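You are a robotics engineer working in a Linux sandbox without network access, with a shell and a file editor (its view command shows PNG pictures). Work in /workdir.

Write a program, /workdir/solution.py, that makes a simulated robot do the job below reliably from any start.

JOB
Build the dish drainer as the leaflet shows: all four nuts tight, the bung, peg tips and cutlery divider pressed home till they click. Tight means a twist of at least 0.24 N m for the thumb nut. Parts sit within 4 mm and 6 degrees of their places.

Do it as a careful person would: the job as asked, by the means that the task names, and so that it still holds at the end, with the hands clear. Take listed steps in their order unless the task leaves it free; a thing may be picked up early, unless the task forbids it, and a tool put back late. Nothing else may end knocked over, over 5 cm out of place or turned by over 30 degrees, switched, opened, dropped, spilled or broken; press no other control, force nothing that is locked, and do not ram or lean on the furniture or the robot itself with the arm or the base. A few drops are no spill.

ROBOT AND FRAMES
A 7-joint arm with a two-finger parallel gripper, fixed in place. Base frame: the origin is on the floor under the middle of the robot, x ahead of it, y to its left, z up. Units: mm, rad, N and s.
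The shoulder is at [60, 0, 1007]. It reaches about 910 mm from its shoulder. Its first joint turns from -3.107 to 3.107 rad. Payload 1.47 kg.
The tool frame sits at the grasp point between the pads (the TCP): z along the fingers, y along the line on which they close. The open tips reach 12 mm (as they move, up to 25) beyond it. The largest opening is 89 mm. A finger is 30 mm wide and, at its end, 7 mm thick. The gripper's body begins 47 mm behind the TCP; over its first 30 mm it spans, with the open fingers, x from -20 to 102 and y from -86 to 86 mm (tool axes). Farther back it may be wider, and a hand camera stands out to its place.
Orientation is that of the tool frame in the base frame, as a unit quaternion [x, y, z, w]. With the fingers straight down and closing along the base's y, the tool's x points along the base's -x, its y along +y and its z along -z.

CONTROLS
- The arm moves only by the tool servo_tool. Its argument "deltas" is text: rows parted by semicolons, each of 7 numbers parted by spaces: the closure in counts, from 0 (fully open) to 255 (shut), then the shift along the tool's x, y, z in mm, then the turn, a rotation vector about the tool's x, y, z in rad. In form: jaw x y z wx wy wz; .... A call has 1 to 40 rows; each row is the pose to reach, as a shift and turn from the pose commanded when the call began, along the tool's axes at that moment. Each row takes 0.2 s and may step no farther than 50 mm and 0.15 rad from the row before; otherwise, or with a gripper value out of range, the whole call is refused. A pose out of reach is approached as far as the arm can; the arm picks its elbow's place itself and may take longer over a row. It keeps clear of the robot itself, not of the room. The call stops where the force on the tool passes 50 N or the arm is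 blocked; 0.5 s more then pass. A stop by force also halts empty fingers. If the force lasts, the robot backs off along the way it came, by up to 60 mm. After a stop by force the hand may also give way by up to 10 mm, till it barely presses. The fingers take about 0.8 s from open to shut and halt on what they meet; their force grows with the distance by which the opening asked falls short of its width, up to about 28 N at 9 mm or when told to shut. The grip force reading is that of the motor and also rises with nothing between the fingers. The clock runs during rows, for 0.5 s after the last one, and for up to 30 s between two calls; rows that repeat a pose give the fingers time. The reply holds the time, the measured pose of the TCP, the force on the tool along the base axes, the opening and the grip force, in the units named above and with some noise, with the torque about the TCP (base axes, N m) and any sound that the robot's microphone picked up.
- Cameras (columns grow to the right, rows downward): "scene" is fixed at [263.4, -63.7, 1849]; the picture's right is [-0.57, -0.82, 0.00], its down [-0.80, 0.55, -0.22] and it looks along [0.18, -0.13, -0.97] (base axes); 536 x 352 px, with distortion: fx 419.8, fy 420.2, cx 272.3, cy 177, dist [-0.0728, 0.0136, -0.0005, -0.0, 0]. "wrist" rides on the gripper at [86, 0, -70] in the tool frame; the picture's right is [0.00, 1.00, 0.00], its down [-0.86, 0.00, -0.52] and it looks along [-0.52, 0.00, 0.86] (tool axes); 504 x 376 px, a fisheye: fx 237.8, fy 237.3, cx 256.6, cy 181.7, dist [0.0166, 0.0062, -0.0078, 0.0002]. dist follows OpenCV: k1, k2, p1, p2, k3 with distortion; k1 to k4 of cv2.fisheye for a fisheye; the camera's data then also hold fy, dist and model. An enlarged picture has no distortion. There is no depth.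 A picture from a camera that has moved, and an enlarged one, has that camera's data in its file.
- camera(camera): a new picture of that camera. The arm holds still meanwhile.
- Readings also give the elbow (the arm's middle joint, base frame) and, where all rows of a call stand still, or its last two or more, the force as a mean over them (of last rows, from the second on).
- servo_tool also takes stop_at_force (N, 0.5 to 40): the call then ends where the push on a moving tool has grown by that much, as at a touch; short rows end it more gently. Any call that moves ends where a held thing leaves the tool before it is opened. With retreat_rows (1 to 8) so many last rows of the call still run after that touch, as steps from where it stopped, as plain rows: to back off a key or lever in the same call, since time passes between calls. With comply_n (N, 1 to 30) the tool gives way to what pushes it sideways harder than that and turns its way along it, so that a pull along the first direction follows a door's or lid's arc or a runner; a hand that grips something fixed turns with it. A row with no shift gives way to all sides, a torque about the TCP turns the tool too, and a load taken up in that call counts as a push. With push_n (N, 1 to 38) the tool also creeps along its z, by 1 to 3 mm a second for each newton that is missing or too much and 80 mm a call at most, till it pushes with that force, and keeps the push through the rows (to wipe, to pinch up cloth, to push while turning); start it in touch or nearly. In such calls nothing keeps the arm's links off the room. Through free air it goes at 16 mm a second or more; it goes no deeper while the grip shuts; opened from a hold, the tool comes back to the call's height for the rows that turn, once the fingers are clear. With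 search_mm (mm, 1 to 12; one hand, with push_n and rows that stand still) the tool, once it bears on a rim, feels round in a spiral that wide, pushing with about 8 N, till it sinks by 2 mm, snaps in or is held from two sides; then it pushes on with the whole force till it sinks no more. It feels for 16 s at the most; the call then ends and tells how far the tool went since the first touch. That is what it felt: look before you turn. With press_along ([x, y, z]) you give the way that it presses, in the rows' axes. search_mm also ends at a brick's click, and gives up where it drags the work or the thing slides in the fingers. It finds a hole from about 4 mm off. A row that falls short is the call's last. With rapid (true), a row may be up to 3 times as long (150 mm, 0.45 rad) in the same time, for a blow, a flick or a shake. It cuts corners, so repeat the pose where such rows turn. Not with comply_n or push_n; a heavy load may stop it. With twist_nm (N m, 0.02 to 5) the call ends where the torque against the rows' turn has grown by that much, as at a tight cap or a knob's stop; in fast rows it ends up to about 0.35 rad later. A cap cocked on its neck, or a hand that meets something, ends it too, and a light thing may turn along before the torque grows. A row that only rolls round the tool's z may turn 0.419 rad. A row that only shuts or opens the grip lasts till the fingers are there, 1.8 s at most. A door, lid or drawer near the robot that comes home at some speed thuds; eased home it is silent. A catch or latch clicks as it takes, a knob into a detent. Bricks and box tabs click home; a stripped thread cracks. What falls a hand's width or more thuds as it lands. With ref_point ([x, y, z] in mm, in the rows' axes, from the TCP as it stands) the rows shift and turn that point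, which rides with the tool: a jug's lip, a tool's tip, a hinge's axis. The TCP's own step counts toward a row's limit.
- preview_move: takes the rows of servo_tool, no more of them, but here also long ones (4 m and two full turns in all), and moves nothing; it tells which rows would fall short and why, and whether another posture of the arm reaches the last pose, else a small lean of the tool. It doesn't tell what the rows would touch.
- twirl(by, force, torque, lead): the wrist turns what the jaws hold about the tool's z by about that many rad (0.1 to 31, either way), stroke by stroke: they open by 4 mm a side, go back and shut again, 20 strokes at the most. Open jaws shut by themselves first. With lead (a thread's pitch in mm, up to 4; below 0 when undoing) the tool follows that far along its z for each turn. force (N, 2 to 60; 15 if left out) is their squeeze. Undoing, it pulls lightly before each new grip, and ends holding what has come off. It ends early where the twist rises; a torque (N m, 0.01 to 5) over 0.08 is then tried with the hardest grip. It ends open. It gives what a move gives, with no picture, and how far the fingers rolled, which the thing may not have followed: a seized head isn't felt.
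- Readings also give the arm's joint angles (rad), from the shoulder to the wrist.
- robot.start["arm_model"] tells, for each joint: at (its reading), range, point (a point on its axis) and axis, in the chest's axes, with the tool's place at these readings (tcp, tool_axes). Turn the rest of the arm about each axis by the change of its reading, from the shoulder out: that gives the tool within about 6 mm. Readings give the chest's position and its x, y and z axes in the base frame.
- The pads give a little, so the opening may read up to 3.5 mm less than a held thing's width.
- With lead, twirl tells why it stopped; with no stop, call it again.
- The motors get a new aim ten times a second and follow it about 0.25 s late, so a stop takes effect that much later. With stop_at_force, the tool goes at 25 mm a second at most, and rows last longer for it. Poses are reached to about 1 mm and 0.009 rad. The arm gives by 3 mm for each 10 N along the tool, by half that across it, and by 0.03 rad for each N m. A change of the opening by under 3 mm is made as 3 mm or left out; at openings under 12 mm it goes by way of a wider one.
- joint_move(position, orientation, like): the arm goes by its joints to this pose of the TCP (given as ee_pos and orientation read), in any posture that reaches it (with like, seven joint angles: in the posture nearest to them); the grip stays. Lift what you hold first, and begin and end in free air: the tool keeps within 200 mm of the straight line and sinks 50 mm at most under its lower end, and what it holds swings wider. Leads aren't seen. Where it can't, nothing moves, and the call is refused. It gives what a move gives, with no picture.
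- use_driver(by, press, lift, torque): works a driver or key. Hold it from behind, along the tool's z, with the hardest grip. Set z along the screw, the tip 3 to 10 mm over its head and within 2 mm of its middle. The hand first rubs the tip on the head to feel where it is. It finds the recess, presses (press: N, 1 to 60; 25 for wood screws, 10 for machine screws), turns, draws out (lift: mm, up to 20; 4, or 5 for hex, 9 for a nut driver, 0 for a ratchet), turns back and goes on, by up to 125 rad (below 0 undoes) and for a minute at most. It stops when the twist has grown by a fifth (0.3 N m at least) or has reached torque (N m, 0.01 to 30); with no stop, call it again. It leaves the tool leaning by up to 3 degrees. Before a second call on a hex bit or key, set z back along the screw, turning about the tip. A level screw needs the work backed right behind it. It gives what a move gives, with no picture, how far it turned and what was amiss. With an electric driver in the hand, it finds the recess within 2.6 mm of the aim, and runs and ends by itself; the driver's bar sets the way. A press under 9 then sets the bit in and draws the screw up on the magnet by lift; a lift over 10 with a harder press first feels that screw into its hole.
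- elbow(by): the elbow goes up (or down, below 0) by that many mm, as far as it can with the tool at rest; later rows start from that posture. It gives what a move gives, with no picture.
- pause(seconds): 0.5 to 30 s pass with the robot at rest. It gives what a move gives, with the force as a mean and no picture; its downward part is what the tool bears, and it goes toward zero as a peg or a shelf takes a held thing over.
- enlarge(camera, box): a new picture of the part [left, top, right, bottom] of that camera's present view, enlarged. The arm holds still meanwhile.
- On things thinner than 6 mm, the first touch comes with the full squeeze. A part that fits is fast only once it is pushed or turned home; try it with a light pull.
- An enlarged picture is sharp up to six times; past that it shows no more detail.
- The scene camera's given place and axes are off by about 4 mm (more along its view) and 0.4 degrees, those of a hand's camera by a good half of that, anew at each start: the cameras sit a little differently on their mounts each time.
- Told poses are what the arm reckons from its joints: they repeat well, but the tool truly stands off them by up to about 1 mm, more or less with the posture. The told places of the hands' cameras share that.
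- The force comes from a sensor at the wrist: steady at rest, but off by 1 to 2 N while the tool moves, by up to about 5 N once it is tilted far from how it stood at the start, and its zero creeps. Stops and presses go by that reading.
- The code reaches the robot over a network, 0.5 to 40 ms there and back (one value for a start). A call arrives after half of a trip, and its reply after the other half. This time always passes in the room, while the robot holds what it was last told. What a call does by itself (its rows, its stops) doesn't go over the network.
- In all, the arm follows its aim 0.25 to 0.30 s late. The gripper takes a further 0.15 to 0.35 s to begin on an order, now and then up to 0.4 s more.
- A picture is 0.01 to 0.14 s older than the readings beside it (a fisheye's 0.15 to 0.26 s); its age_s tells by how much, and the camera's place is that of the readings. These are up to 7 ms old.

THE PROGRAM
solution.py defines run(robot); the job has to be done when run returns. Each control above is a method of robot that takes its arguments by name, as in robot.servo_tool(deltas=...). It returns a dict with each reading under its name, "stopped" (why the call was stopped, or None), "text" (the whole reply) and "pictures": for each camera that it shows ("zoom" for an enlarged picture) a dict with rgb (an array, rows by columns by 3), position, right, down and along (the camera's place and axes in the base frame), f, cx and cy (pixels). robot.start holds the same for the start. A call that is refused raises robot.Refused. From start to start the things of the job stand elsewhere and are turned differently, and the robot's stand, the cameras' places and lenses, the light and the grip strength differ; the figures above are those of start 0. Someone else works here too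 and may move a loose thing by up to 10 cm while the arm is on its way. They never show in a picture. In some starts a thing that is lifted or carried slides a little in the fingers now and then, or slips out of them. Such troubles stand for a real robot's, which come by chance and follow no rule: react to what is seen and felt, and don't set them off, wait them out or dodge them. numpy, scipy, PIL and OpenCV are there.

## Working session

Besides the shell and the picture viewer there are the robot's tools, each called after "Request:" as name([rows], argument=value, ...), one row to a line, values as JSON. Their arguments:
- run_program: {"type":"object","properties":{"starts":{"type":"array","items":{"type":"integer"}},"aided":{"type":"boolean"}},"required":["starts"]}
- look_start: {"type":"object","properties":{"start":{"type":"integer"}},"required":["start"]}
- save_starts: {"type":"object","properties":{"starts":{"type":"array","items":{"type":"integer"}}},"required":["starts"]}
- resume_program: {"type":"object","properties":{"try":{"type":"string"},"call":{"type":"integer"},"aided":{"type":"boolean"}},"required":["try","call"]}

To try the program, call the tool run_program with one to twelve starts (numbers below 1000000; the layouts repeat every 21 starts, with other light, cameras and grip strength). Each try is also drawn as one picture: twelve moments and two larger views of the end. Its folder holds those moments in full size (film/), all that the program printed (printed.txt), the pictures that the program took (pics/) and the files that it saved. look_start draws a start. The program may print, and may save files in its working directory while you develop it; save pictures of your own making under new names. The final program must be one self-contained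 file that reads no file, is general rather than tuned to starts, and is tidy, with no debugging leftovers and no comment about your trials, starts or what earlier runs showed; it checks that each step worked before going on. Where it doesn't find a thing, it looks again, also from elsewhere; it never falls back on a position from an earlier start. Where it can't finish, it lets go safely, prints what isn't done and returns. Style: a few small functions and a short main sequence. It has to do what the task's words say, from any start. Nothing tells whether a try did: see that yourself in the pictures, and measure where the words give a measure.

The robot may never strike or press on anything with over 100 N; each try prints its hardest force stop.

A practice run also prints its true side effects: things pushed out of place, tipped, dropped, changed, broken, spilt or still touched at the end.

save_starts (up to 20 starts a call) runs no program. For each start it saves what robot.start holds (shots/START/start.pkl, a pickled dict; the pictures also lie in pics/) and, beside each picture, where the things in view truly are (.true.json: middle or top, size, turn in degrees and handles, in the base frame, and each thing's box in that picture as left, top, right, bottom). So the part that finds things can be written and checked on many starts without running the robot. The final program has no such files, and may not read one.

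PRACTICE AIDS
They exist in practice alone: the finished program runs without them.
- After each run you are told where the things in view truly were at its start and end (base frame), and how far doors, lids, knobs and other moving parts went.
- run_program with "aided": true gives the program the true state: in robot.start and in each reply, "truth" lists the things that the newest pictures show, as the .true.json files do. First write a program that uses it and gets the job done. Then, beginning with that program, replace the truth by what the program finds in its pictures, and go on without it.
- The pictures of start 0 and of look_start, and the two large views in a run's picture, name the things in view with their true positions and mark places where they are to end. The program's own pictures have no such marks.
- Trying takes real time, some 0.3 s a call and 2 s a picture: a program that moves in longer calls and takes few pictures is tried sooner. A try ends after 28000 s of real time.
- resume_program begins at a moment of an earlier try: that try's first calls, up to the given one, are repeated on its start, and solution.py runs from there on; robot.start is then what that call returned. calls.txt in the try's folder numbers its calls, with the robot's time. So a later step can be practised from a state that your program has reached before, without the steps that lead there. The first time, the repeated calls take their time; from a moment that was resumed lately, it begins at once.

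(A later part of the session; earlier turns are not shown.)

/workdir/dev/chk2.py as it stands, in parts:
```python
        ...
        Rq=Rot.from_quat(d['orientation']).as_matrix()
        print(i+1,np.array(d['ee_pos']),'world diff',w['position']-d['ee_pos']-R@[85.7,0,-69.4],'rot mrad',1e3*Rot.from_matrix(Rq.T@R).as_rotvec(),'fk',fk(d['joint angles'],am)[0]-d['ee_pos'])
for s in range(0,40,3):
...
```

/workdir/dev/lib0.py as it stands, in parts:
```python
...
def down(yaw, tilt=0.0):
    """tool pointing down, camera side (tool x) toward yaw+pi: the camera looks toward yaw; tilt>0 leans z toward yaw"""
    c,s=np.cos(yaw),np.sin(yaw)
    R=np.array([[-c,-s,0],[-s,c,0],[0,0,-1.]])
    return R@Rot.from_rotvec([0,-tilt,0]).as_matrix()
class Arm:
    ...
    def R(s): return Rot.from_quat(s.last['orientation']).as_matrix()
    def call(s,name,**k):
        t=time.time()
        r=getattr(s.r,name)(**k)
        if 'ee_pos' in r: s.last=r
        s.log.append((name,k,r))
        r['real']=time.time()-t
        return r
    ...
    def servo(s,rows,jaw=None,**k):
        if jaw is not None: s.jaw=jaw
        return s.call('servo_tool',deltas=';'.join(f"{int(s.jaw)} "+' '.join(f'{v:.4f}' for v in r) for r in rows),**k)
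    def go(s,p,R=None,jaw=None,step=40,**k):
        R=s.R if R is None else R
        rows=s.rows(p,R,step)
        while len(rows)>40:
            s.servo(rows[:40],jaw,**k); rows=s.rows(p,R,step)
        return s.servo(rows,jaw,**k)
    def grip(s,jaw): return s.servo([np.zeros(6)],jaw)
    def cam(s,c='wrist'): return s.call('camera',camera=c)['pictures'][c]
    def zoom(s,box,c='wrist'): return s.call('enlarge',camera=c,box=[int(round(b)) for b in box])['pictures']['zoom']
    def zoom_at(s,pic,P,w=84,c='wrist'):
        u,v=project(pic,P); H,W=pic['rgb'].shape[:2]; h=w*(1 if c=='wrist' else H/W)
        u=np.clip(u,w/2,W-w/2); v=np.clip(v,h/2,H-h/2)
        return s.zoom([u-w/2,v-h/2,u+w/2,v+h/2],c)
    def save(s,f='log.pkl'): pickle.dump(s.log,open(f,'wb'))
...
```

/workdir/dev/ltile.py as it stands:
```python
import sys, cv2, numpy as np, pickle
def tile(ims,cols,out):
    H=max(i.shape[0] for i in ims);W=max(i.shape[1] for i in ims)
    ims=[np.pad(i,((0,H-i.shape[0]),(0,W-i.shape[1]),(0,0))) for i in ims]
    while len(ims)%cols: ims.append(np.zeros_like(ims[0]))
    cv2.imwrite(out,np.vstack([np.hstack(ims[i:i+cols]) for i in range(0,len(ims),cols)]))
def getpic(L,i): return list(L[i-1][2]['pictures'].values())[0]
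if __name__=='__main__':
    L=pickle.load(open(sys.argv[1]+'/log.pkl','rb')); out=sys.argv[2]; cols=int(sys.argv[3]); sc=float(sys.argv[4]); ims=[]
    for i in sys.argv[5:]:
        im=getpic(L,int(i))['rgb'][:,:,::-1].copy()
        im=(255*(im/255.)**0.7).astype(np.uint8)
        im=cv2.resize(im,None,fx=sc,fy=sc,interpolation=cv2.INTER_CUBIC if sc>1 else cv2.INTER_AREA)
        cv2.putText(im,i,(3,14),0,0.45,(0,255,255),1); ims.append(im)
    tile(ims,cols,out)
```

```bash
mkdir -p /workdir/src; cd /workdir; cat > src/a_geom.py <<'E'
"""Builds the dish drainer: bung, rails, nuts, hoops, pegs, peg tips, cup and divider."""
import itertools

import cv2
import numpy as np
from scipy import ndimage
from scipy.optimize import least_squares
from scipy.spatial import cKDTree
from scipy.spatial.transform import Rotation

# ---------------------------------------------------------------- poses (4 x 4, mm and rad)

UP = np.array([0.0, 0.0, 1.0])


def unit(v):
    return v / (np.linalg.norm(v, axis=-1, keepdims=True) + 1e-12)


def wrap(angle, period=2 * np.pi):
    return (angle + period / 2) % period - period / 2


def frame(axes, origin):
    pose = np.eye(4)
    pose[:3, :3], pose[:3, 3] = axes, origin
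    return pose


def shift(x=0.0, y=0.0, z=0.0):
    return frame(np.eye(3), (x, y, z))


def turn(x=0.0, y=0.0, z=0.0):
    return frame(Rotation.from_rotvec([x, y, z]).as_matrix(), 0)


def from_twist(twist):
    return frame(Rotation.from_rotvec(twist[3:]).as_matrix(), twist[:3])


def to_twist(pose):
    return np.r_[pose[:3, 3], Rotation.from_matrix(pose[:3, :3]).as_rotvec()]


def inv(pose):
    return frame(pose[:3, :3].T, -pose[:3, :3].T @ pose[:3, 3])


def apply(pose, points):
    return np.asarray(points, float) @ pose[:3, :3].T + pose[:3, 3]


def heading(pose):
    return np.arctan2(pose[1, 0], pose[0, 0])


def lean(pose):
    return np.arccos(np.clip(pose[2, 2], -1, 1))


def apart(a, b):
    """Level distance between two poses."""
    return np.linalg.norm(a[:2, 3] - b[:2, 3])


def along(corners, step):
    """Evenly spaced points on a polyline, with their directions."""
    corners = np.asarray(corners, float)
    run = np.r_[0, np.cumsum(np.linalg.norm(np.diff(corners, axis=0), axis=1))]
    count = max(2, int(run[-1] / step))
    at = (np.arange(count) + 0.5) * run[-1] / count
    piece = np.clip(np.searchsorted(run, at) - 1, 0, len(corners) - 2)
    way = unit(corners[piece + 1] - corners[piece])
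    return corners[piece] + way * (at - run[piece])[:, None], way


def circle(radius, z, step, centre=(0, 0)):
    angle = np.linspace(0, 2 * np.pi, max(12, int(2 * np.pi * radius / step)), endpoint=False)
    c, s = np.cos(angle), np.sin(angle)
    return np.c_[centre[0] + radius * c, centre[1] + radius * s, 0 * c + z], np.c_[-s, c, 0 * c]


def joined(curves):
    return tuple(np.concatenate(part) for part in zip(*curves))


# ---------------------------------------------------------------- solids and their outlines

class Turned:
    """A solid of revolution about z, from an anticlockwise outline of (radius, z) corners."""

    def __init__(self, *profile):
        self.profile = np.array(profile, float)
        side = unit(np.roll(self.profile, -1, axis=0) - self.profile)
        self.normals = np.c_[side[:, 1], -side[:, 0]]
        self.low = self.profile[:, 1].min() - 1
        cells = np.round((self.profile - [0, self.low]) * 10).astype(np.int32)
        section = cv2.fillPoly(np.zeros(cells.max(0)[::-1] + 10, np.uint8), [cells], 1)
        self.section = cv2.erode(section, np.ones((5, 5), np.uint8)) > 0

    def inside(self, p):
        rows, cols = self.section.shape
        row = np.clip((p[..., 2] - self.low) * 10 + 0.5, 0, rows - 1).astype(int)
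        col = np.clip(np.hypot(p[..., 0], p[..., 1]) * 10 + 0.5, 0, cols - 1).astype(int)
        return self.section[row, col]

    def outline(self, eye, step):
        curves, out, azimuth = [], np.hypot(eye[0], eye[1]), np.arctan2(eye[1], eye[0])
        for i, (r, z) in enumerate(self.profile):
            before, after = self.normals[i - 1], self.normals[i]
            if r > 0:
                points, ways = circle(r, z, step)
                toward = points[:, :2] @ eye[:2] / r - r
                faces = [n[0] * toward + n[1] * (eye[2] - z) > 0 for n in (before, after)]
                sharp = before[0] * after[1] - before[1] * after[0] > 0.4
                keep = faces[0] | faces[1] if sharp else faces[0] ^ faces[1]
                curves.append((points[keep], ways[keep]))
            ends = np.array([(r, z), self.profile[(i + 1) % len(self.profile)]])
            graze = after[0] * r + after[1] * (z - eye[2])
            if after[0] > 0.1 and abs(graze) < after[0] * out:
                for angle in azimuth + np.array([-1, 1]) * np.arccos(graze / (after[0] * out)):
                    line = np.c_[np.outer(ends[:, 0], [np.cos(angle), np.sin(angle)]), ends[:, 1]]
                    curves.append(along(line, step))
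        return joined(curves)


class Block:
    """A box between two corners, with upright bores of (x, radius) on its middle line."""

    def __init__(self, low, high, bores=()):
        self.low, self.high, self.bores = np.array(low, float), np.array(high, float), bores

    def inside(self, p):
        return ((p > self.low + 0.2) & (p < self.high - 0.2)).all(-1)

    def corners(self):
        return np.array(list(itertools.product(*zip(self.low, self.high))))

    def outline(self, eye, step):
        edges = [along([a, b], step) for a, b in itertools.combinations(self.corners(), 2)
                 if np.count_nonzero(a != b) == 1]
        face = self.high[2] if eye[2] > self.low[2] else self.low[2]
        return joined(edges + [circle(r, face, step / 3, (x, 0)) for x, r in self.bores])

    def hides(self, eye, points):
        ray = points - eye + 1e-9
        a, b = (self.low - eye) / ray, (self.high - eye) / ray
        enter, leave = np.minimum(a, b).max(1), np.maximum(a, b).min(1)
        return (enter < leave) & (enter < 0.995) & (leave > 0)


class Wire:
    """A round wire along a polyline."""

    def __init__(self, path, radius):
        self.path, self.radius = path, radius
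        self.core = cKDTree(along(path, radius / 4)[0])

    def inside(self, p):
        return np.isfinite(self.core.query(p, distance_upper_bound=self.radius - 0.2)[0])

    def outline(self, eye, step):
        points, ways = along(self.path, step)
        across = np.cross(ways, unit(points - eye))
        clear = np.linalg.norm(across, axis=1) > 0.1
        points, ways, across = points[clear], ways[clear], unit(across[clear]) * self.radius
        return joined([(points + across, ways), (points - across, ways)])


class Shape:
    """Solids at their poses; `covers` only hide others and have no outline of their own."""

    def __init__(self, solids, covers=(), step=1.5):
        self.solids, self.covers, self.step = list(solids), list(covers), step

    def placed(self, pose):
        return [(solid, pose @ at) for solid, at in self.solids]

    def outline(self, eye):
        """Edge points that can be seen from eye, with the edges' directions."""
        curves = []
        for solid, at in self.solids:
            points, ways = solid.outline(apply(inv(at), eye), self.step)
            curves.append((apply(at, points), ways @ at[:3, :3].T))
        points, ways = joined(curves)
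        stages = np.r_[np.geomspace(0.6, 12, 9), np.arange(15, 130, 3.5)]
        sight = points[:, None] + unit(eye - points)[:, None] * stages[:, None]
        for solid, at in self.solids + self.covers:
            seen = ~solid.inside(apply(inv(at), sight)).any(1)
            points, ways, sight = points[seen], ways[seen], sight[seen]
        return points, ways


E
cat > src/b_view.py <<'E'
# ---------------------------------------------------------------- pictures and fitting

class View:
    """A picture with its camera's pose, and the solids of the hand that block its sight."""

    def __init__(self, picture, pose=None, hand=None):
        self.rgb, self.hand = picture["rgb"], hand
        self.pose = told_pose(picture) if pose is None else pose
        self.focal = np.array([picture["f"], picture.get("fy", picture["f"])])
        self.centre = np.array([picture["cx"], picture["cy"]])
        self.model, self.dist = picture.get("model"), picture.get("dist")
        self.size = np.array(self.rgb.shape[1::-1])
        self.cache = {}

    @property
    def eye(self):
        return self.pose[:3, 3]

    def project(self, points):
        p = apply(inv(self.pose), points)
        out = np.hypot(p[..., :1], p[..., 1:2]) + 1e-9
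        if self.model == "fisheye":
            angle = np.arctan2(out, p[..., 2:])
            r = np.minimum(angle, 1.3)
            r = angle * np.polyval(np.r_[self.dist[::-1], 1], r * r)
        else:
            r = np.minimum(out / np.maximum(p[..., 2:], 1e-3), 50)
            if self.model:
                r = r * np.polyval([self.dist[4], self.dist[1], self.dist[0], 1], np.minimum(r * r, 1.5))
        return p[..., :2] / out * r * self.focal + self.centre

    def shows(self, points, margin=3):
        """Which points lie in the picture and not behind the hand."""
        points = np.atleast_2d(points)
        pixels = self.project(points)
        seen = ((pixels >= margin) & (pixels < self.size - 1 - margin)).all(1)
        if self.model == "fisheye":
            seen &= np.linalg.norm(pixels - self.centre, axis=1) < self.size[0] / 2 - 6
        if self.hand:
            tool, blocks = self.hand
            eye, local = apply(inv(tool), self.eye), apply(inv(tool), points)
            for block in blocks:
                seen &= ~block.hides(eye, local)
        return seen

    def scale(self, point):
        """Pixels per mm at a point."""
        across = unit(np.cross(point - self.eye, self.pose[:3, 1]))
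        return float(np.linalg.norm(self.project(point + across) - self.project(point)))

    def tone(self, blur):
        """Log colours, as brightness and two hue channels that count for more."""
        if blur not in self.cache:
            logs = np.log(cv2.GaussianBlur(self.rgb.astype(np.float32), (0, 0), blur) + 12)
            mix = np.float32([[1 / 3, 1 / 3, 1 / 3], [0.8, 0, -0.8], [-0.6, 1.2, -0.6]])
            self.cache[blur] = logs @ mix.T
        return self.cache[blur]

    def edges(self, blur):
        """Edge directions as doubled angles; length 1 at a clear edge, 0 where there is none."""
        if ("edges", blur) not in self.cache:
            dy, dx = np.gradient(self.tone(blur) * blur, axis=(0, 1))
            power = (dx * dx + dy * dy).sum(2)
            floor = 0.012 ** 2 + 2 * np.median(power)
            self.cache["edges", blur] = ((dx + 1j * dy) ** 2).sum(2) / (power + floor)
        return self.cache["edges", blur]


def told_pose(picture):
    axes = np.array([picture["right"], picture["down"], picture["along"]]).T
    return frame(Rotation.from_matrix(axes).as_matrix(), picture["position"])


def sample(image, pixels):
    pixels = pixels.astype(np.float32)
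    return cv2.remap(image, pixels[..., 0], pixels[..., 1], cv2.INTER_LINEAR, borderMode=cv2.BORDER_REPLICATE)


def seen_outline(view, shape, pose):
    points, ways = shape.outline(apply(inv(pose), view.eye))
    seen = view.shows(apply(pose, points))
    return points[seen], ways[seen]


def drawn(view, pose, points, ways):
    """Where outline points fall in a picture, and the outline's normals there."""
    pixels = view.project(apply(pose, points))
    way = unit(view.project(apply(pose, points + 0.1 * ways)) - pixels)
    return pixels, np.c_[way[:, 1], -way[:, 0]]


def agreement(view, pixels, normals, blur, offsets):
    """How well an outline lies on the picture's edges (1 at best), for each pixel offset."""
    at = np.round(pixels + offsets[:, None]).astype(int)
    inside = ((at >= 0) & (at < view.size)).all(-1)
    at = np.clip(at, 0, view.size - 1)
    doubled = (normals[:, 0] - 1j * normals[:, 1]) ** 2
    return ((view.edges(blur)[at[..., 1], at[..., 0]] * doubled).real * inside).mean(1)


def match(views, shape, pose):
    """How well the shape at this pose agrees with the pictures: about 0.7 if it is there, 0 if not."""
    total, count = 0.0, 0
    for view in views:
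        points, ways = seen_outline(view, shape, pose)
        if len(points):
            total += len(points) * agreement(view, *drawn(view, pose, points, ways), 1.4, np.zeros((1, 2)))[0]
            count += len(points)
    return total / max(count, 30)


def slide(view, shape, pose, reach, plane):
    """The best score and pose within reach (mm) of a pose, moving along the two rows of plane."""
    points, ways = seen_outline(view, shape, pose)
    if len(points) < 12:
        return -1.0, pose
    thin = slice(None, None, 1 + len(points) // 250)
    points, ways = points[thin], ways[thin]
    middle = apply(pose, points.mean(0))
    gain = (view.project(middle + plane) - view.project(middle)).T
    radius = reach * np.linalg.norm(gain, 2)
    pace = float(np.clip(np.round(radius / 20), 1, 4))
    line = np.arange(-np.ceil(radius / pace), np.ceil(radius / pace) + 1) * pace
    offsets = np.stack(np.meshgrid(line, line), -1).reshape(-1, 2)
    moves = offsets @ np.linalg.pinv(gain).T
    near = np.linalg.norm(moves, axis=1) <= reach
    scores = agreement(view, *drawn(view, pose, points, ways), 1.0 + 0.5 * pace, offsets[near])
    return scores.max(), shift(*(moves[near][scores.argmax()] @ plane)) @ pose


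def nearest_edges(view, pixels, normals, span):
    """For each outline pixel: how far along its normal an edge lies, and how clear it is (0 to 1)."""
    line = np.arange(-span - 1, span + 1.01, 0.5)
    tones = sample(view.tone(1.0), pixels[:, None] + normals[:, None] * line[:, None])
    slope = np.linalg.norm(tones[:, 2:] - tones[:, :-2], axis=2)
    left, mid, right = slope[:, :-2], slope[:, 1:-1], slope[:, 2:]
    clear = mid ** 2 / (mid ** 2 + 0.025 ** 2) * ((mid >= left) & (mid > right))
    best = np.arange(len(mid)), (clear * np.exp(-(line[2:-2] / span) ** 2)).argmax(1)
    bend = np.minimum((left - 2 * mid + right)[best], -1e-6)
    return line[2:-2][best[1]] + np.clip(0.25 * (left - right)[best] / bend, -0.25, 0.25), clear[best]


def refine(views, shape, pose, expected, spread, about, spans=(6, 4, 4, 2.5, 2.5, 2, 2)):
    """Pulls a pose onto the pictures' edges. It may differ from `expected` by about `spread`
    (three shifts and three turns, in the frame `about`)."""
    spread = np.maximum(spread, 1e-5)
    twist = to_twist(inv(about) @ pose @ inv(expected) @ about)
    for k, span in enumerate(spans):
        if k % 3 == 0:
            outlines = [(view,) + seen_outline(view, shape, pose) for view in views]
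        rows, gaps, weights = [], [], []
        for view, points, ways in outlines:
            if len(points) < 6:
                continue
            pixels, normals = drawn(view, pose, points, ways)
            gap, clear = nearest_edges(view, pixels, normals, span)
            places = apply(pose, points)
            gain = np.stack([((view.project(places + 0.1 * axis) - pixels) * normals).sum(1) * 10
                             for axis in about[:3, :3].T], 1)
            rows.append(np.c_[gain, np.cross(apply(inv(about), places) - twist[:3], gain)])
            gaps.append(gap)
            weights.append(clear)
        if not rows:
            break
        rows, gaps, weights = np.vstack(rows), np.concatenate(gaps), np.concatenate(weights)
        weights *= 60 / max(len(gaps), 60)
        step = np.zeros(6)
        for _ in range(4):
            weight = weights / (1 + ((gaps - rows @ step) / (0.35 * span)) ** 2)
            step = np.linalg.solve(rows.T @ (rows * weight[:, None]) + np.diag(spread ** -2.0),
                                   rows.T @ (gaps * weight) - twist / spread ** 2)
        twist = twist + step
        pose = about @ from_twist(twist) @ inv(about) @ expected
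    return pose


def fit(views, shape, expected, spread, reach, about=None, guesses=None, plane=np.eye(3)[:2]):
    """The score and pose of a shape near where it is expected: each guess is slid over the first
    picture, and the best are refined on all."""
    about = expected if about is None else about
    slid = [slide(views[0], shape, guess, reach, plane) for guess in guesses or [expected]]
    slid.sort(key=lambda found: -found[0])
    poses = [refine(views, shape, pose, expected, spread, about) for _, pose in slid[:2]]
    return max(((match(views, shape, pose), pose) for pose in poses), key=lambda found: found[0])


E
cat > dev/cal.py <<'E'
import pickle,sys
exec(open('src/a_geom.py').read()); exec(open('src/b_view.py').read())
sys.path.insert(0,'dev')
from ltile import tile,getpic
np.set_printoptions(precision=2,suppress=True,linewidth=170)
def overlay(view,items,sc=1,gam=0.7,crop=None):
    im=(255*(view.rgb[:,:,::-1]/255.)**gam).astype(np.uint8)
    im=cv2.resize(im,None,fx=sc,fy=sc,interpolation=cv2.INTER_CUBIC)
    for k,(sh,po) in enumerate(items):
        p,w=seen_outline(view,sh,po)
        for u in (view.project(apply(po,p))+.5)*sc-.5:
            cv2.circle(im,(int(u[0]*16),int(u[1]*16)),10,[(0,0,255),(0,255,255),(255,0,255),(0,255,0)][k%4],-1,cv2.LINE_AA,4)
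    return im
def bundle(build,x0,free,spans=(12,8,5,4,3,2.5,2,2),prior=None):
    """build(x)->list of (view,shape,pose) ; x dict. Shape params by re-outlining numerically."""
    x=dict(x0)
    for span in spans:
        items=build(x); obs=[]
        for v,sh,po in items:
            p,w=seen_outline(v,sh,po)
            if len(p)<3: obs.append(None); continue
            px,n=drawn(v,po,p,w); g,c=nearest_edges(v,px,n,span); obs.append((px,n,g,c))
        def off(xx):
            out=[]
            for (v,sh,po),o in zip(build(xx),obs):
                if o is None: continue
                p,w=raw_outline(v,sh,po); px,n=drawn(v,po,p,w)
                j=cKDTree(np.c_[px,2*np.abs(n)]).query(np.c_[o[0],2*np.abs(o[1])])[1]
                d=((px[j]-o[0])*unit(n[j]*np.sign((n[j]*o[1]).sum(1))[:,None]+o[1])).sum(1)
                out.append(np.where(np.abs(d)<2,d,0))
            return np.concatenate(out)
        g=np.concatenate([o[2] for o in obs if o]); c=np.concatenate([o[3] for o in obs if o])
        J=np.stack([off({**x,k:x[k]+0.02})/0.02 for k in free],1); st=np.zeros(len(free))
        lam=np.array([1/(prior or {}).get(k,3.)**2 for k in free]); d0=np.array([x[k]-x0[k] for k in free])
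        for _ in range(5):
            w=c/(1+((g-J@st)/(0.3*span))**2); st=np.linalg.solve(J.T@(J*w[:,None])+np.diag(lam),J.T@(g*w)-lam*d0)
        for k,s in zip(free,st): x[k]+=s
    print('rms',np.sqrt(np.average((g-J@st)**2,weights=w)).round(2),{k:round(float(x[k]),2) for k in free})
    return x
def raw_outline(v,sh,po):
    eye=apply(inv(po),v.eye); cs=[]
    for s,at in sh.solids:
        p,w=s.outline(apply(inv(at),eye),sh.step); cs.append((apply(at,p),w@at[:3,:3].T))
    return joined(cs)
E
cat > dev/cal1.py <<'E'
exec(open('dev/cal.py').read())
L=pickle.load(open('runs/007_start11/log.pkl','rb'))
ids=[i0+j for i0 in [4,11,18,25,32] for j in range(1,5)]
V={i:View(getpic(L,i)) for i in ids}; told={i:V[i].pose.copy() for i in ids}
def rr(a,b,r,z):
    pts=[]
    for k,(sx,sy) in enumerate([(1,1),(-1,1),(-1,-1),(1,-1)]):
        for t in np.linspace(0,np.pi/2,7)+k*np.pi/2: pts.append((sx*(a-r)+r*np.cos(t),sy*(b-r)+r*np.sin(t),z))
    return np.array(pts+pts[:1])
class Loop:
    def __init__(s,p): s.p=p
    def outline(s,eye,step): return along(s.p,step*2)
    def inside(s,p): return np.zeros(p.shape[:-1],bool)
def base(x):
    f=x['f']
    sock=Turned((x['sb'],f),(x['sr'],f),(x['sr'],x['sz']),(x['sc'],x['sz']),(x['sb'],x['sz']-x['sd']))
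    dr=Turned((x['db'],f),(x['dr'],f),(x['dr'],x['dz']),(x['dc'],x['dz']),(x['db'],x['dz']-x['dd']))
    ring=Turned((x['rb'],f),(x['rr'],f),(x['rr'],x['rz']),(x['rc'],x['rz']),(x['rb'],x['rz']-x['rd']))
    st=Turned((0,f),(x['tr'],f),(x['tr'],x['tz']-x['td']),(x['tc'],x['tz']),(0,x['tz']))
    S=[(sock,shift(x[k],x['sy'])) for k in ('s1','s2','s3')]+[(dr,shift(x['dx'],x['dy'])),(ring,shift(x['rx'],x['ry']))]
    S+=[(st,shift(a*x['tx'],x[b])) for a in (-1,1) for b in ('ty1','ty2')]
    S+=[(Loop(rr(x['a'],x['b'],x['cr'],x['z'])),np.eye(4))]
    return Shape(S,[(Block((-160,-120,-5),(160,120,f)),np.eye(4))] if 0 else [],step=2.5)
x0=dict(f=6,sb=7.5,sr=13,sz=30,sc=9,sd=2,db=8,dr=15,dz=14,dc=10,dd=2,rb=29.5,rr=34,rz=20,rc=31,rd=2,tr=4,tz=42,td=1.5,tc=2.7,s1=-120,s2=-48,s3=24,sy=78,dx=18,dy=-32,rx=107,ry=77,tx=120,ty1=14,ty2=-76,a=155,b=115,cr=16,z=14,
 X=0,Y=0,Z=0,W=0,m0=0,m1=0,m2=0,m3=0,m4=0,m5=0)
def build(x):
    sh=base(x); po=shift(499+x['X'],-117+x['Y'],740+x['Z'])@turn(z=-np.pi/2+x['W']/100)
    M=from_twist(np.array([x['m0'],x['m1'],x['m2'],x['m3']/100,x['m4']/100,x['m5']/100]))
    for i in ids: V[i].pose=told[i]@M
    return [(V[i],sh,po) for i in ids]
if __name__=='__main__':
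    x=bundle(build,x0,['X','Y','Z','W','m0','m1','m2'],spans=(12,8,6))
    fr=[k for k in x0 if k not in('a','b','f','sd','dd','rd','td','m2')]
    x=bundle(build,x,fr,spans=(8,8,6,5,4,3,3,2),prior=dict(m3=.3,m4=.3,m5=.3))
    pickle.dump(x,open('dev/x1.pkl','wb'))
    it=build(x); tile([overlay(v,[(s,p)],1.5) for v,s,p in [it[k] for k in (0,1,2,11)]],2,'dev/t.png')
E
time python3 dev/cal1.py
```

```text
rms 1.6 {'X': -0.03, 'Y': -0.29, 'Z': 6.85, 'W': 0.03, 'm0': 1.73, 'm1': 3.7, 'm2': -5.23}
rms 0.44 {'sb': 7.13, 'sr': 13.34, 'sz': 26.55, 'sc': 7.31, 'db': 9.1, 'dr': 15.35, 'dz': 9.71, 'dc': 8.74, 'rb': 29.77, 'rr': 34.21, 'rz': 13.58, 'rc': 31.88, 'tr': 3.91, 'tz': 33.0, 'tc': 3.62, 's1': -120.34, 's2': -47.23, 's3': 25.98, 'sy': 78.58, 'dx': 17.84, 'dy': -31.46, 'rx': 107.32, 'ry': 78.65, 'tx': 121.81, 'ty1': 14.65, 'ty2': -76.89, 'cr': 12.64, 'z': 9.73, 'X': -1.67, 'Y': 0.26, 'Z': 10.01, 'W': 0.14, 'm0': 2.68, 'm1': 5.1, 'm3': 0.24, 'm4': -0.03, 'm5': 0.09}
real	0m31.717s
user	0m31.707s
sys	0m0.328s
```

View /workdir/dev/t.png

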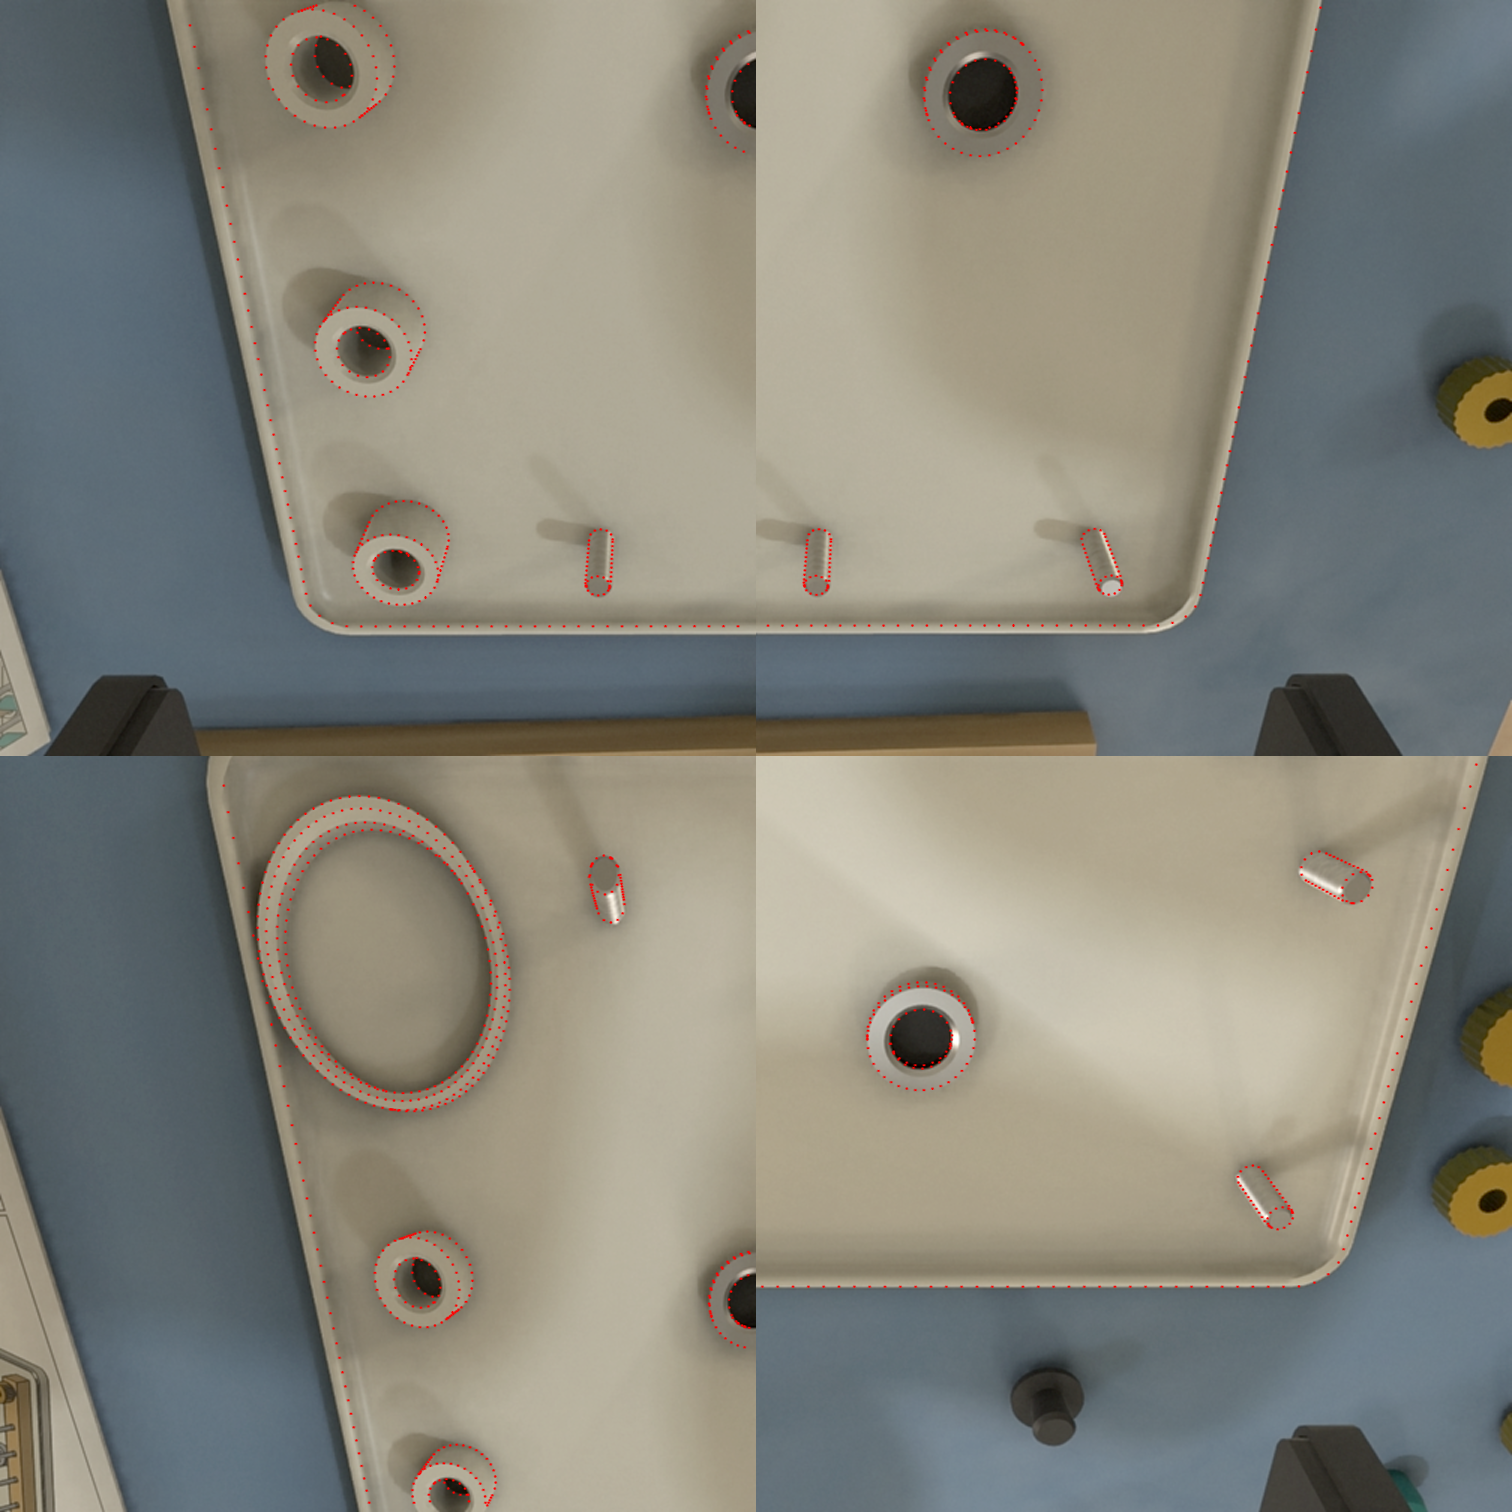

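```bash
cd /workdir; cat > dev/e3.py <<'E'
def run(robot):
    a=Arm(robot); out=open('out.txt','w')
    def P(*x): print(*x,file=out,flush=True)
    ez=np.array([0,0,1.]); B=np.array([499,-117,740.]); ex=np.array([0,-1,0.]); ey=np.array([1,0,0.])
    W=lambda x,y,z:B+ex*x+ey*y+ez*z
    def like(p,yaw):
        az=np.arctan2(p[1],p[0]-60); j7=(np.pi+az-yaw+np.pi)%(2*np.pi)-np.pi
        return [az,0,0,1.9,0,1.2,float(j7)]
    def jm(p,yaw,tilt=0):
        a.call('joint_move',position=list(map(float,p)),orientation=list(map(float,Rot.from_matrix(down(yaw,tilt)).as_quat())),like=like(p,yaw))
    def snap(tag,Ps,w):
        a.call('pause',seconds=0.5); pic=a.cam(); a.log[-1][2]['tag']=tag
        for Pi in np.atleast_2d(Ps):
            a.zoom_at(pic,Pi,w); a.log[-1][2]['tag']=tag
    jm(B+ez*260,np.pi/2)
    for (x,y,z),yaw,tilt,ts in [((-90,50,85),90,0,[(-120,14,30),(-120,78,25),(-47,78,25)]),((-90,-50,70),90,0.3,[(-120,-76,30),(-120,14,30),(-145,-105,15)]),
        ((30,-30,70),180,0,[(18,-32,10),(120,-76,30)]),((-40,30,70),180,0,[(-47,78,25)]),((40,-32,60),270,0.3,[(18,-32,10),(120,14,30),(120,-76,30)]),((80,65,80),270,0,[(107,78,15),(26,78,25),(120,14,30)]),((-30,65,60),270,0.4,[(107,78,15),(26,78,25)]),((125,-70,80),225,0,[(120,-76,30),(145,-105,15)])]:
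        a.go(W(x,y,z+20),down(np.radians(yaw),tilt)); a.go(W(x,y,z)); snap('base',[W(*t) for t in ts],110)
    a.go(W(0,0,150),down(np.radians(270))); a.go(W(-40,-20,60))
    for j in [0,80,180,215,255]:
        a.grip(j); a.call('pause',seconds=0.5); P('jaw',j,a.last['grip_width'])
        a.zoom([130,170,380,376]); a.log[-1][2]['tag']=f'jaw{j}'
    a.zoom([215,190,300,290]); a.log[-1][2]['tag']='closed'
    # small moves
    for d in [(0.3,0,0),(0.3,0,0),(0,0.3,0),(0,-0.5,0),(1,1,0),(0,0,0.5),(0,0,-1),(-2,0,0),(0,0,0),(5,5,5),(-5,-5,-5)]:
        p0=a.p; a.servo([np.r_[d,0,0,0]]); p1=a.p; a.call('pause',seconds=0.5); P('small',d,np.round(a.R.T@(p1-p0),2),np.round(a.R.T@(a.p-p0),2))
    # table touches
    a.go(W(0,0,120)); a.go(W(0,-180,120),down(np.radians(180)))
    a.go(W(-20,-170,120),down(np.radians(90))); 
    for j in [255,215,180,80]:
        a.go(W(0,-160,36),down(np.radians(180)),jaw=j) if j>100 else a.go(W(0,-160,36),jaw=j)
        a.grip(j); r=a.go(W(0,-160,5),stop_at_force=4,step=1.5); P('touch',j,r['text'].replace('\n',' | ')[:400],r['stopped'])
        r=a.call('pause',seconds=0.5); P('   ',r['ee_pos'],r['force'])
    # tray floor touch
    a.go(W(0,-160,100),jaw=255); a.go(W(-50,-30,100)); a.go(W(-50,-30,48)); r=a.go(W(-50,-30,20),stop_at_force=4,step=1.5); P('floor',r['ee_pos'],r['force'],r['stopped'])
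    r=a.call('pause',seconds=0.5); P('   ',r['ee_pos'],r['force'])
    for k in range(4):
        r=a.servo([np.r_[0,0,1,0,0,0]]*2); P('   press',r['ee_pos'],r['force'],r['stopped'])
    a.go(W(-50,-30,150))
    a.save()
E
cat dev/lib0.py dev/e3.py > solution.py
```

```text
(no output)
```

Request:
run_program(starts=[11], aided=true)

```text
start 11: the program ran to its end; ended at 111 s after 121 calls; force stops 0; side effects: none; picture: runs/008_start11/film.png
truly, at the start (base frame, mm): dish drainer base middle [499.0, -117.0, 761.0], turned -90.0 degrees; bamboo rail middle [544.0, 107.0, 749.0], turned -178.0 degrees; bamboo rail middle [311.0, 274.0, 749.0], turned 92.0 degrees; plate hoop middle [451.0, -423.0, 795.0], turned -96.0 degrees; plate hoop middle [447.0, -459.0, 795.0], turned -96.0 degrees; plate hoop middle [444.0, -495.0, 795.0], turned -96.0 degrees; plate hoop middle [441.0, -526.0, 795.0], turned -96.0 degrees; plate hoop middle [437.0, -567.0, 795.0], turned -96.0 degrees; glass peg middle [549.0, -443.0, 801.0], turned -96.0 degrees; glass peg middle [544.0, -502.0, 801.0], turned -96.0 degrees; glass peg middle [538.0, -562.0, 801.0], turned -96.0 degrees; cutlery cup middle [416.0, 211.0, 790.0], turned -5.0 degrees; drain bung middle [329.0, -185.0, 753.0], turned 169.0 degrees; thumb nut middle [303.0, -45.0, 748.0], turned 43.0 degrees; thumb nut middle [314.0, -367.0, 748.0], turned 133.0 degrees; thumb nut middle [414.0, -313.0, 748.0], turned -122.0 degrees
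truly, at the end (base frame, mm): dish drainer base middle [499.0, -117.0, 761.0], turned -90.0 degrees; bamboo rail middle [544.0, 107.0, 749.0], turned -178.0 degrees; bamboo rail middle [311.0, 274.0, 749.0], turned 92.0 degrees; plate hoop middle [451.0, -423.0, 795.0], turned -96.0 degrees; plate hoop middle [447.0, -459.0, 795.0], turned -96.0 degrees; plate hoop middle [444.0, -495.0, 795.0], turned -96.0 degrees; plate hoop middle [441.0, -526.0, 795.0], turned -96.0 degrees; plate hoop middle [437.0, -567.0, 795.0], turned -96.0 degrees; glass peg middle [549.0, -443.0, 801.0], turned -96.0 degrees; glass peg middle [544.0, -502.0, 801.0], turned -96.0 degrees; glass peg middle [538.0, -562.0, 801.0], turned -96.0 degrees; cutlery cup middle [416.0, 211.0, 790.0], turned -5.0 degrees; drain bung middle [329.0, -185.0, 753.0], turned 169.0 degrees; thumb nut middle [303.0, -45.0, 748.0], turned 43.0 degrees; thumb nut middle [314.0, -367.0, 748.0], turned 133.0 degrees; thumb nut middle [414.0, -313.0, 748.0], turned -122.0 degrees
```

```bash
cd /workdir; d=$(ls -d runs/* | tail -1); echo $d; cut -c1-330 $d/out.txt; python3 - <<E
import pickle
L=pickle.load(open('$d/log.pkl','rb'))
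print([(i+1,r.get('tag')) for i,(n,k,r) in enumerate(L) if 'tag' in r and n=='enlarge'])
E
```

```text
runs/008_start11
jaw 0 88.8
jaw 80 60.8
jaw 180 25.9
jaw 215 14.1
jaw 255 0.0
small (0.3, 0, 0) [0. 0. 0.] [0. 0. 0.]
small (0.3, 0, 0) [0. 0. 0.] [0. 0. 0.]
small (0, 0.3, 0) [0. 0. 0.] [0. 0. 0.]
small (0, -0.5, 0) [0. 0. 0.] [0. 0. 0.]
small (1, 1, 0) [1.2 0.7 0.1] [1.1 0.7 0.1]
small (0, 0, 0.5) [-0.  -0.   1.1] [-0.  -0.   0.9]
small (0, 0, -1) [-0.1  0.  -1.1] [-0.1 -0.1 -1. ]
small (-2, 0, 0) [-2.1   0.21 -0.1 ] [-1.9   0.21  0.  ]
small (0, 0, 0) [ 0.   0.  -0.1] [ 0.   0.  -0.1]
small (5, 5, 5) [5.21 4.97 4.51] [5.11 4.77 4.61]
small (-5, -5, -5) [-5.31 -4.77 -4.51] [-5.21 -4.47 -4.61]
touch 255 t: 80.3 | ee_pos: [339.2, -117.5, 764.4] | orientation: [1.0, 0.0, -0.001, -0.001] | force: [-0.1, 0.4, 1.1] | torque: [-0.02, 0.05, 0.0] | grip_width: 0.0 | grasp_force: 22.4 | joint angles: [-0.674, -0.073, 0.29, 2.845, 0.063, 0.37, -0.442] | elbow: [92.0, -6.2, 1303.0] | joints allow a turn about the tool's z of: [3
    [339.2, -117.5, 764.4] [0.3, 0.4, 0.5]
touch 215 t: 85.8 | ee_pos: [338.5, -116.6, 765.2] | orientation: [1.0, 0.0, 0.0, 0.003] | force: [0.3, 0.1, 0.1] | torque: [-0.01, 0.04, 0.01] | grip_width: 14.1 | grasp_force: 0.1 | joint angles: [-0.672, -0.082, 0.291, 2.85, 0.049, 0.368, -0.426] | elbow: [90.2, -3.9, 1303.0] | joints allow a turn about the tool's z of: [3.49
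    [338.6, -116.6, 765.2] [0.2, 0.1, 0.2]
touch 180 t: 91.2 | ee_pos: [339.0, -117.5, 765.1] | orientation: [1.0, 0.0, -0.001, -0.001] | force: [0.0, -0.2, 0.1] | torque: [0.04, 0.0, 0.0] | grip_width: 25.9 | grasp_force: 0.0 | joint angles: [-0.667, -0.077, 0.283, 2.843, 0.063, 0.375, -0.443] | elbow: [91.0, -6.0, 1303.0] | joints allow a turn about the tool's z of: [3
    [339.1, -117.5, 765.1] [0.0, 0.1, 0.1]
touch 80 t: 97.2 | ee_pos: [339.0, -116.8, 761.0] | orientation: [1.0, 0.0, -0.001, -0.001] | force: [0.1, -0.1, 0.4] | torque: [0.02, 0.03, 0.0] | grip_width: 60.8 | grasp_force: 0.1 | joint angles: [-0.665, -0.059, 0.281, 2.845, 0.051, 0.356, -0.433] | elbow: [94.9, -9.1, 1302.0] | joints allow a turn about the tool's z of: [3
    [339.1, -116.8, 761.1] [0.1, 0.2, 0.1]
floor [469.0, -67.1, 777.3] [-0.5, 0.2, 1.5] stopped in row 10: the force on the tool changed by as much as was asked; the commanded pose now lies on the row's line, as far along as the tool got
    [469.0, -67.1, 777.3] [-0.1, 0.0, 0.2]
   press [469.1, -67.1, 777.3] [-0.5, -0.1, 2.1] None
   press [469.1, -67.1, 777.3] [-1.5, 0.4, 5.2] None
   press [469.1, -67.1, 777.3] [-3.3, 0.4, 7.9] None
   press [469.1, -67.1, 777.3] [-4.3, 0.9, 11.1] None
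[(6, 'base'), (7, 'base'), (8, 'base'), (13, 'base'), (14, 'base'), (15, 'base'), (20, 'base'), (21, 'base'), (26, 'base'), (31, 'base'), (32, 'base'), (33, 'base'), (38, 'base'), (39, 'base'), (40, 'base'), (45, 'base'), (46, 'base'), (51, 'base'), (52, 'base'), (57, 'jaw0'), (60, 'jaw80'), (63, 'jaw180'), (66, 'jaw215'), (69, 'jaw255'), (70, 'closed')]
```

```bash
cd /workdir; cat > dev/cal2.py <<'E'
src=open('dev/cal1.py').read().split("if __name__")[0]; exec(src)
L2=pickle.load(open('runs/008_start11/log.pkl','rb'))
def fingers(w):
    tip=np.interp(w,[0,26,61,89],[24.8,25,21,12])
    B=[Block((-16,s*(w/2-1) if s>0 else -(w/2+15),-60),(16,w/2+15 if s>0 else -(w/2-1),tip+2)) for s in (1,-1)]
    return B+[Block((-40,-90,-200),(42,90,-45))]
a=0.5433
MOUNT=frame(np.array([[0,1,0],[-np.cos(a),0,-np.sin(a)],[-np.sin(a),0,np.cos(a)]]).T,[85.7,0,-69.4])
ids2=[i+1 for i,(n,k,r) in enumerate(L2) if r.get('tag')=='base' and n=='enlarge']
for i in ids2: V[1000+i]=View(getpic(L2,i)); told[1000+i]=V[1000+i].pose.copy()
ids=ids[::2]+[1000+i for i in ids2]
for i in ids: V[i].hand=(told[i]@inv(MOUNT),fingers(88.8)); V[i].c0=V[i].centre.copy()
class Rim:
    def __init__(s,x): s.x=x
    def inside(s,p): return np.zeros(p.shape[:-1],bool)
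    def outline(s,eye,step):
        x=s.x; r=x['wr']; p,w=along(rr(x['a']-r,x['b']-r,x['cr']-r,x['z']-r),step*2)
        ac=unit(np.cross(w,p-eye)); o=np.c_[w[:,1],-w[:,0],0*w[:,0]]; ac*=np.sign((ac*o).sum(1))[:,None]
        k=((p-eye)*o).sum(1)>0
        return (p+r*ac)[k],w[k]
base0=base
def base(x):
    s=base0(x); s.solids[-1]=(Rim(x),np.eye(4)); return s
x0=dict(f=12,sb=7.3,sr=13.2,sz=34,sc=9,sd=2,db=8.6,dr=15,dz=17,dc=10,dd=2,rb=29.5,rr=34,rz=21,rc=31,rd=2,tr=4,tz=42,td=1.5,tc=2.7,s1=-119,s2=-47,s3=25,sy=78,dx=18,dy=-31,rx=107,ry=78,tx=121,ty1=14,ty2=-76,a=155,b=115,cr=16,z=20,wr=2.5,
 X=0,Y=0,Z=0,W=0,m0=2,m1=3,m2=-2,m3=0,m4=0,m5=0,pc=0)
b0=build
def build(x):
    for i in ids: V[i].centre=V[i].c0+x['pc']
    return b0(x)
if __name__=='__main__':
    x=bundle(build,x0,['X','Y','Z','W','m0','m1','m2','m3','m4','m5'],spans=(16,12,8,6),prior=dict(m3=.3,m4=.3,m5=.3))
    fr=[k for k in x0 if k not in('a','b','f','dx','dy')]
    x=bundle(build,x,[k for k in fr if k not in ('sd','dd','rd','td','sc','dc','rc','tc','sb','db','rb','wr')]+['dx','dy'],spans=(8,6,5),prior=dict(m3=.3,m4=.3,m5=.3))
    x=bundle(build,x,fr+['dx','dy'],spans=(4,3,3,2.5),prior=dict(m3=.3,m4=.3,m5=.3))
    pickle.dump(x,open('dev/x1.pkl','wb'))
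    it=build(x); tile([overlay(v,[(s,p)],1) for v,s,p in [it[k] for k in (10,11,13,15,16,19,22,24,28)]],3,'dev/t.png')
E
time python3 dev/cal2.py
```

```text
rms 1.4 {'X': -1.5, 'Y': 0.3, 'Z': 2.09, 'W': 0.38, 'm0': 1.85, 'm1': 4.64, 'm2': -2.25, 'm3': 0.55, 'm4': 0.31, 'm5': -0.03}
rms 0.81 {'sr': 13.06, 'sz': 34.05, 'dr': 15.12, 'dz': 16.41, 'rr': 33.57, 'rz': 20.95, 'tr': 3.78, 'tz': 40.79, 's1': -118.11, 's2': -46.02, 's3': 25.94, 'sy': 79.28, 'rx': 105.9, 'ry': 79.25, 'tx': 120.21, 'ty1': 16.3, 'ty2': -73.65, 'cr': 18.34, 'z': 19.35, 'X': -3.53, 'Y': 0.64, 'Z': -0.3, 'W': 0.46, 'm0': 2.53, 'm1': 1.89, 'm2': 1.76, 'm3': 0.07, 'm4': 0.26, 'm5': -0.16, 'pc': 1.03, 'dx': 18.05, 'dy': -29.23}
rms 0.46 {'sb': 7.27, 'sr': 13.05, 'sz': 33.91, 'sc': 8.92, 'sd': 1.43, 'db': 8.75, 'dr': 15.23, 'dz': 16.95, 'dc': 9.45, 'dd': 2.31, 'rb': 29.33, 'rr': 33.52, 'rz': 20.91, 'rc': 31.37, 'rd': 2.06, 'tr': 3.93, 'tz': 40.8, 'td': 2.51, 'tc': 3.02, 's1': -118.0, 's2': -45.97, 's3': 25.97, 'sy': 79.34, 'rx': 105.88, 'ry': 79.38, 'tx': 120.2, 'ty1': 16.3, 'ty2': -73.69, 'cr': 18.39, 'z': 19.05, 'wr': 1.97, 'X': -3.67, 'Y': 0.7, 'Z': -0.19, 'W': 0.41, 'm0': 2.55, 'm1': 1.93, 'm2': 1.86, 'm3': 0.08, 'm4': 0.22, 'm5': -0.13, 'pc': 0.91, 'dx': 17.99, 'dy': -29.16}
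real	0m48.829s
user	0m48.464s
sys	0m0.433s
```

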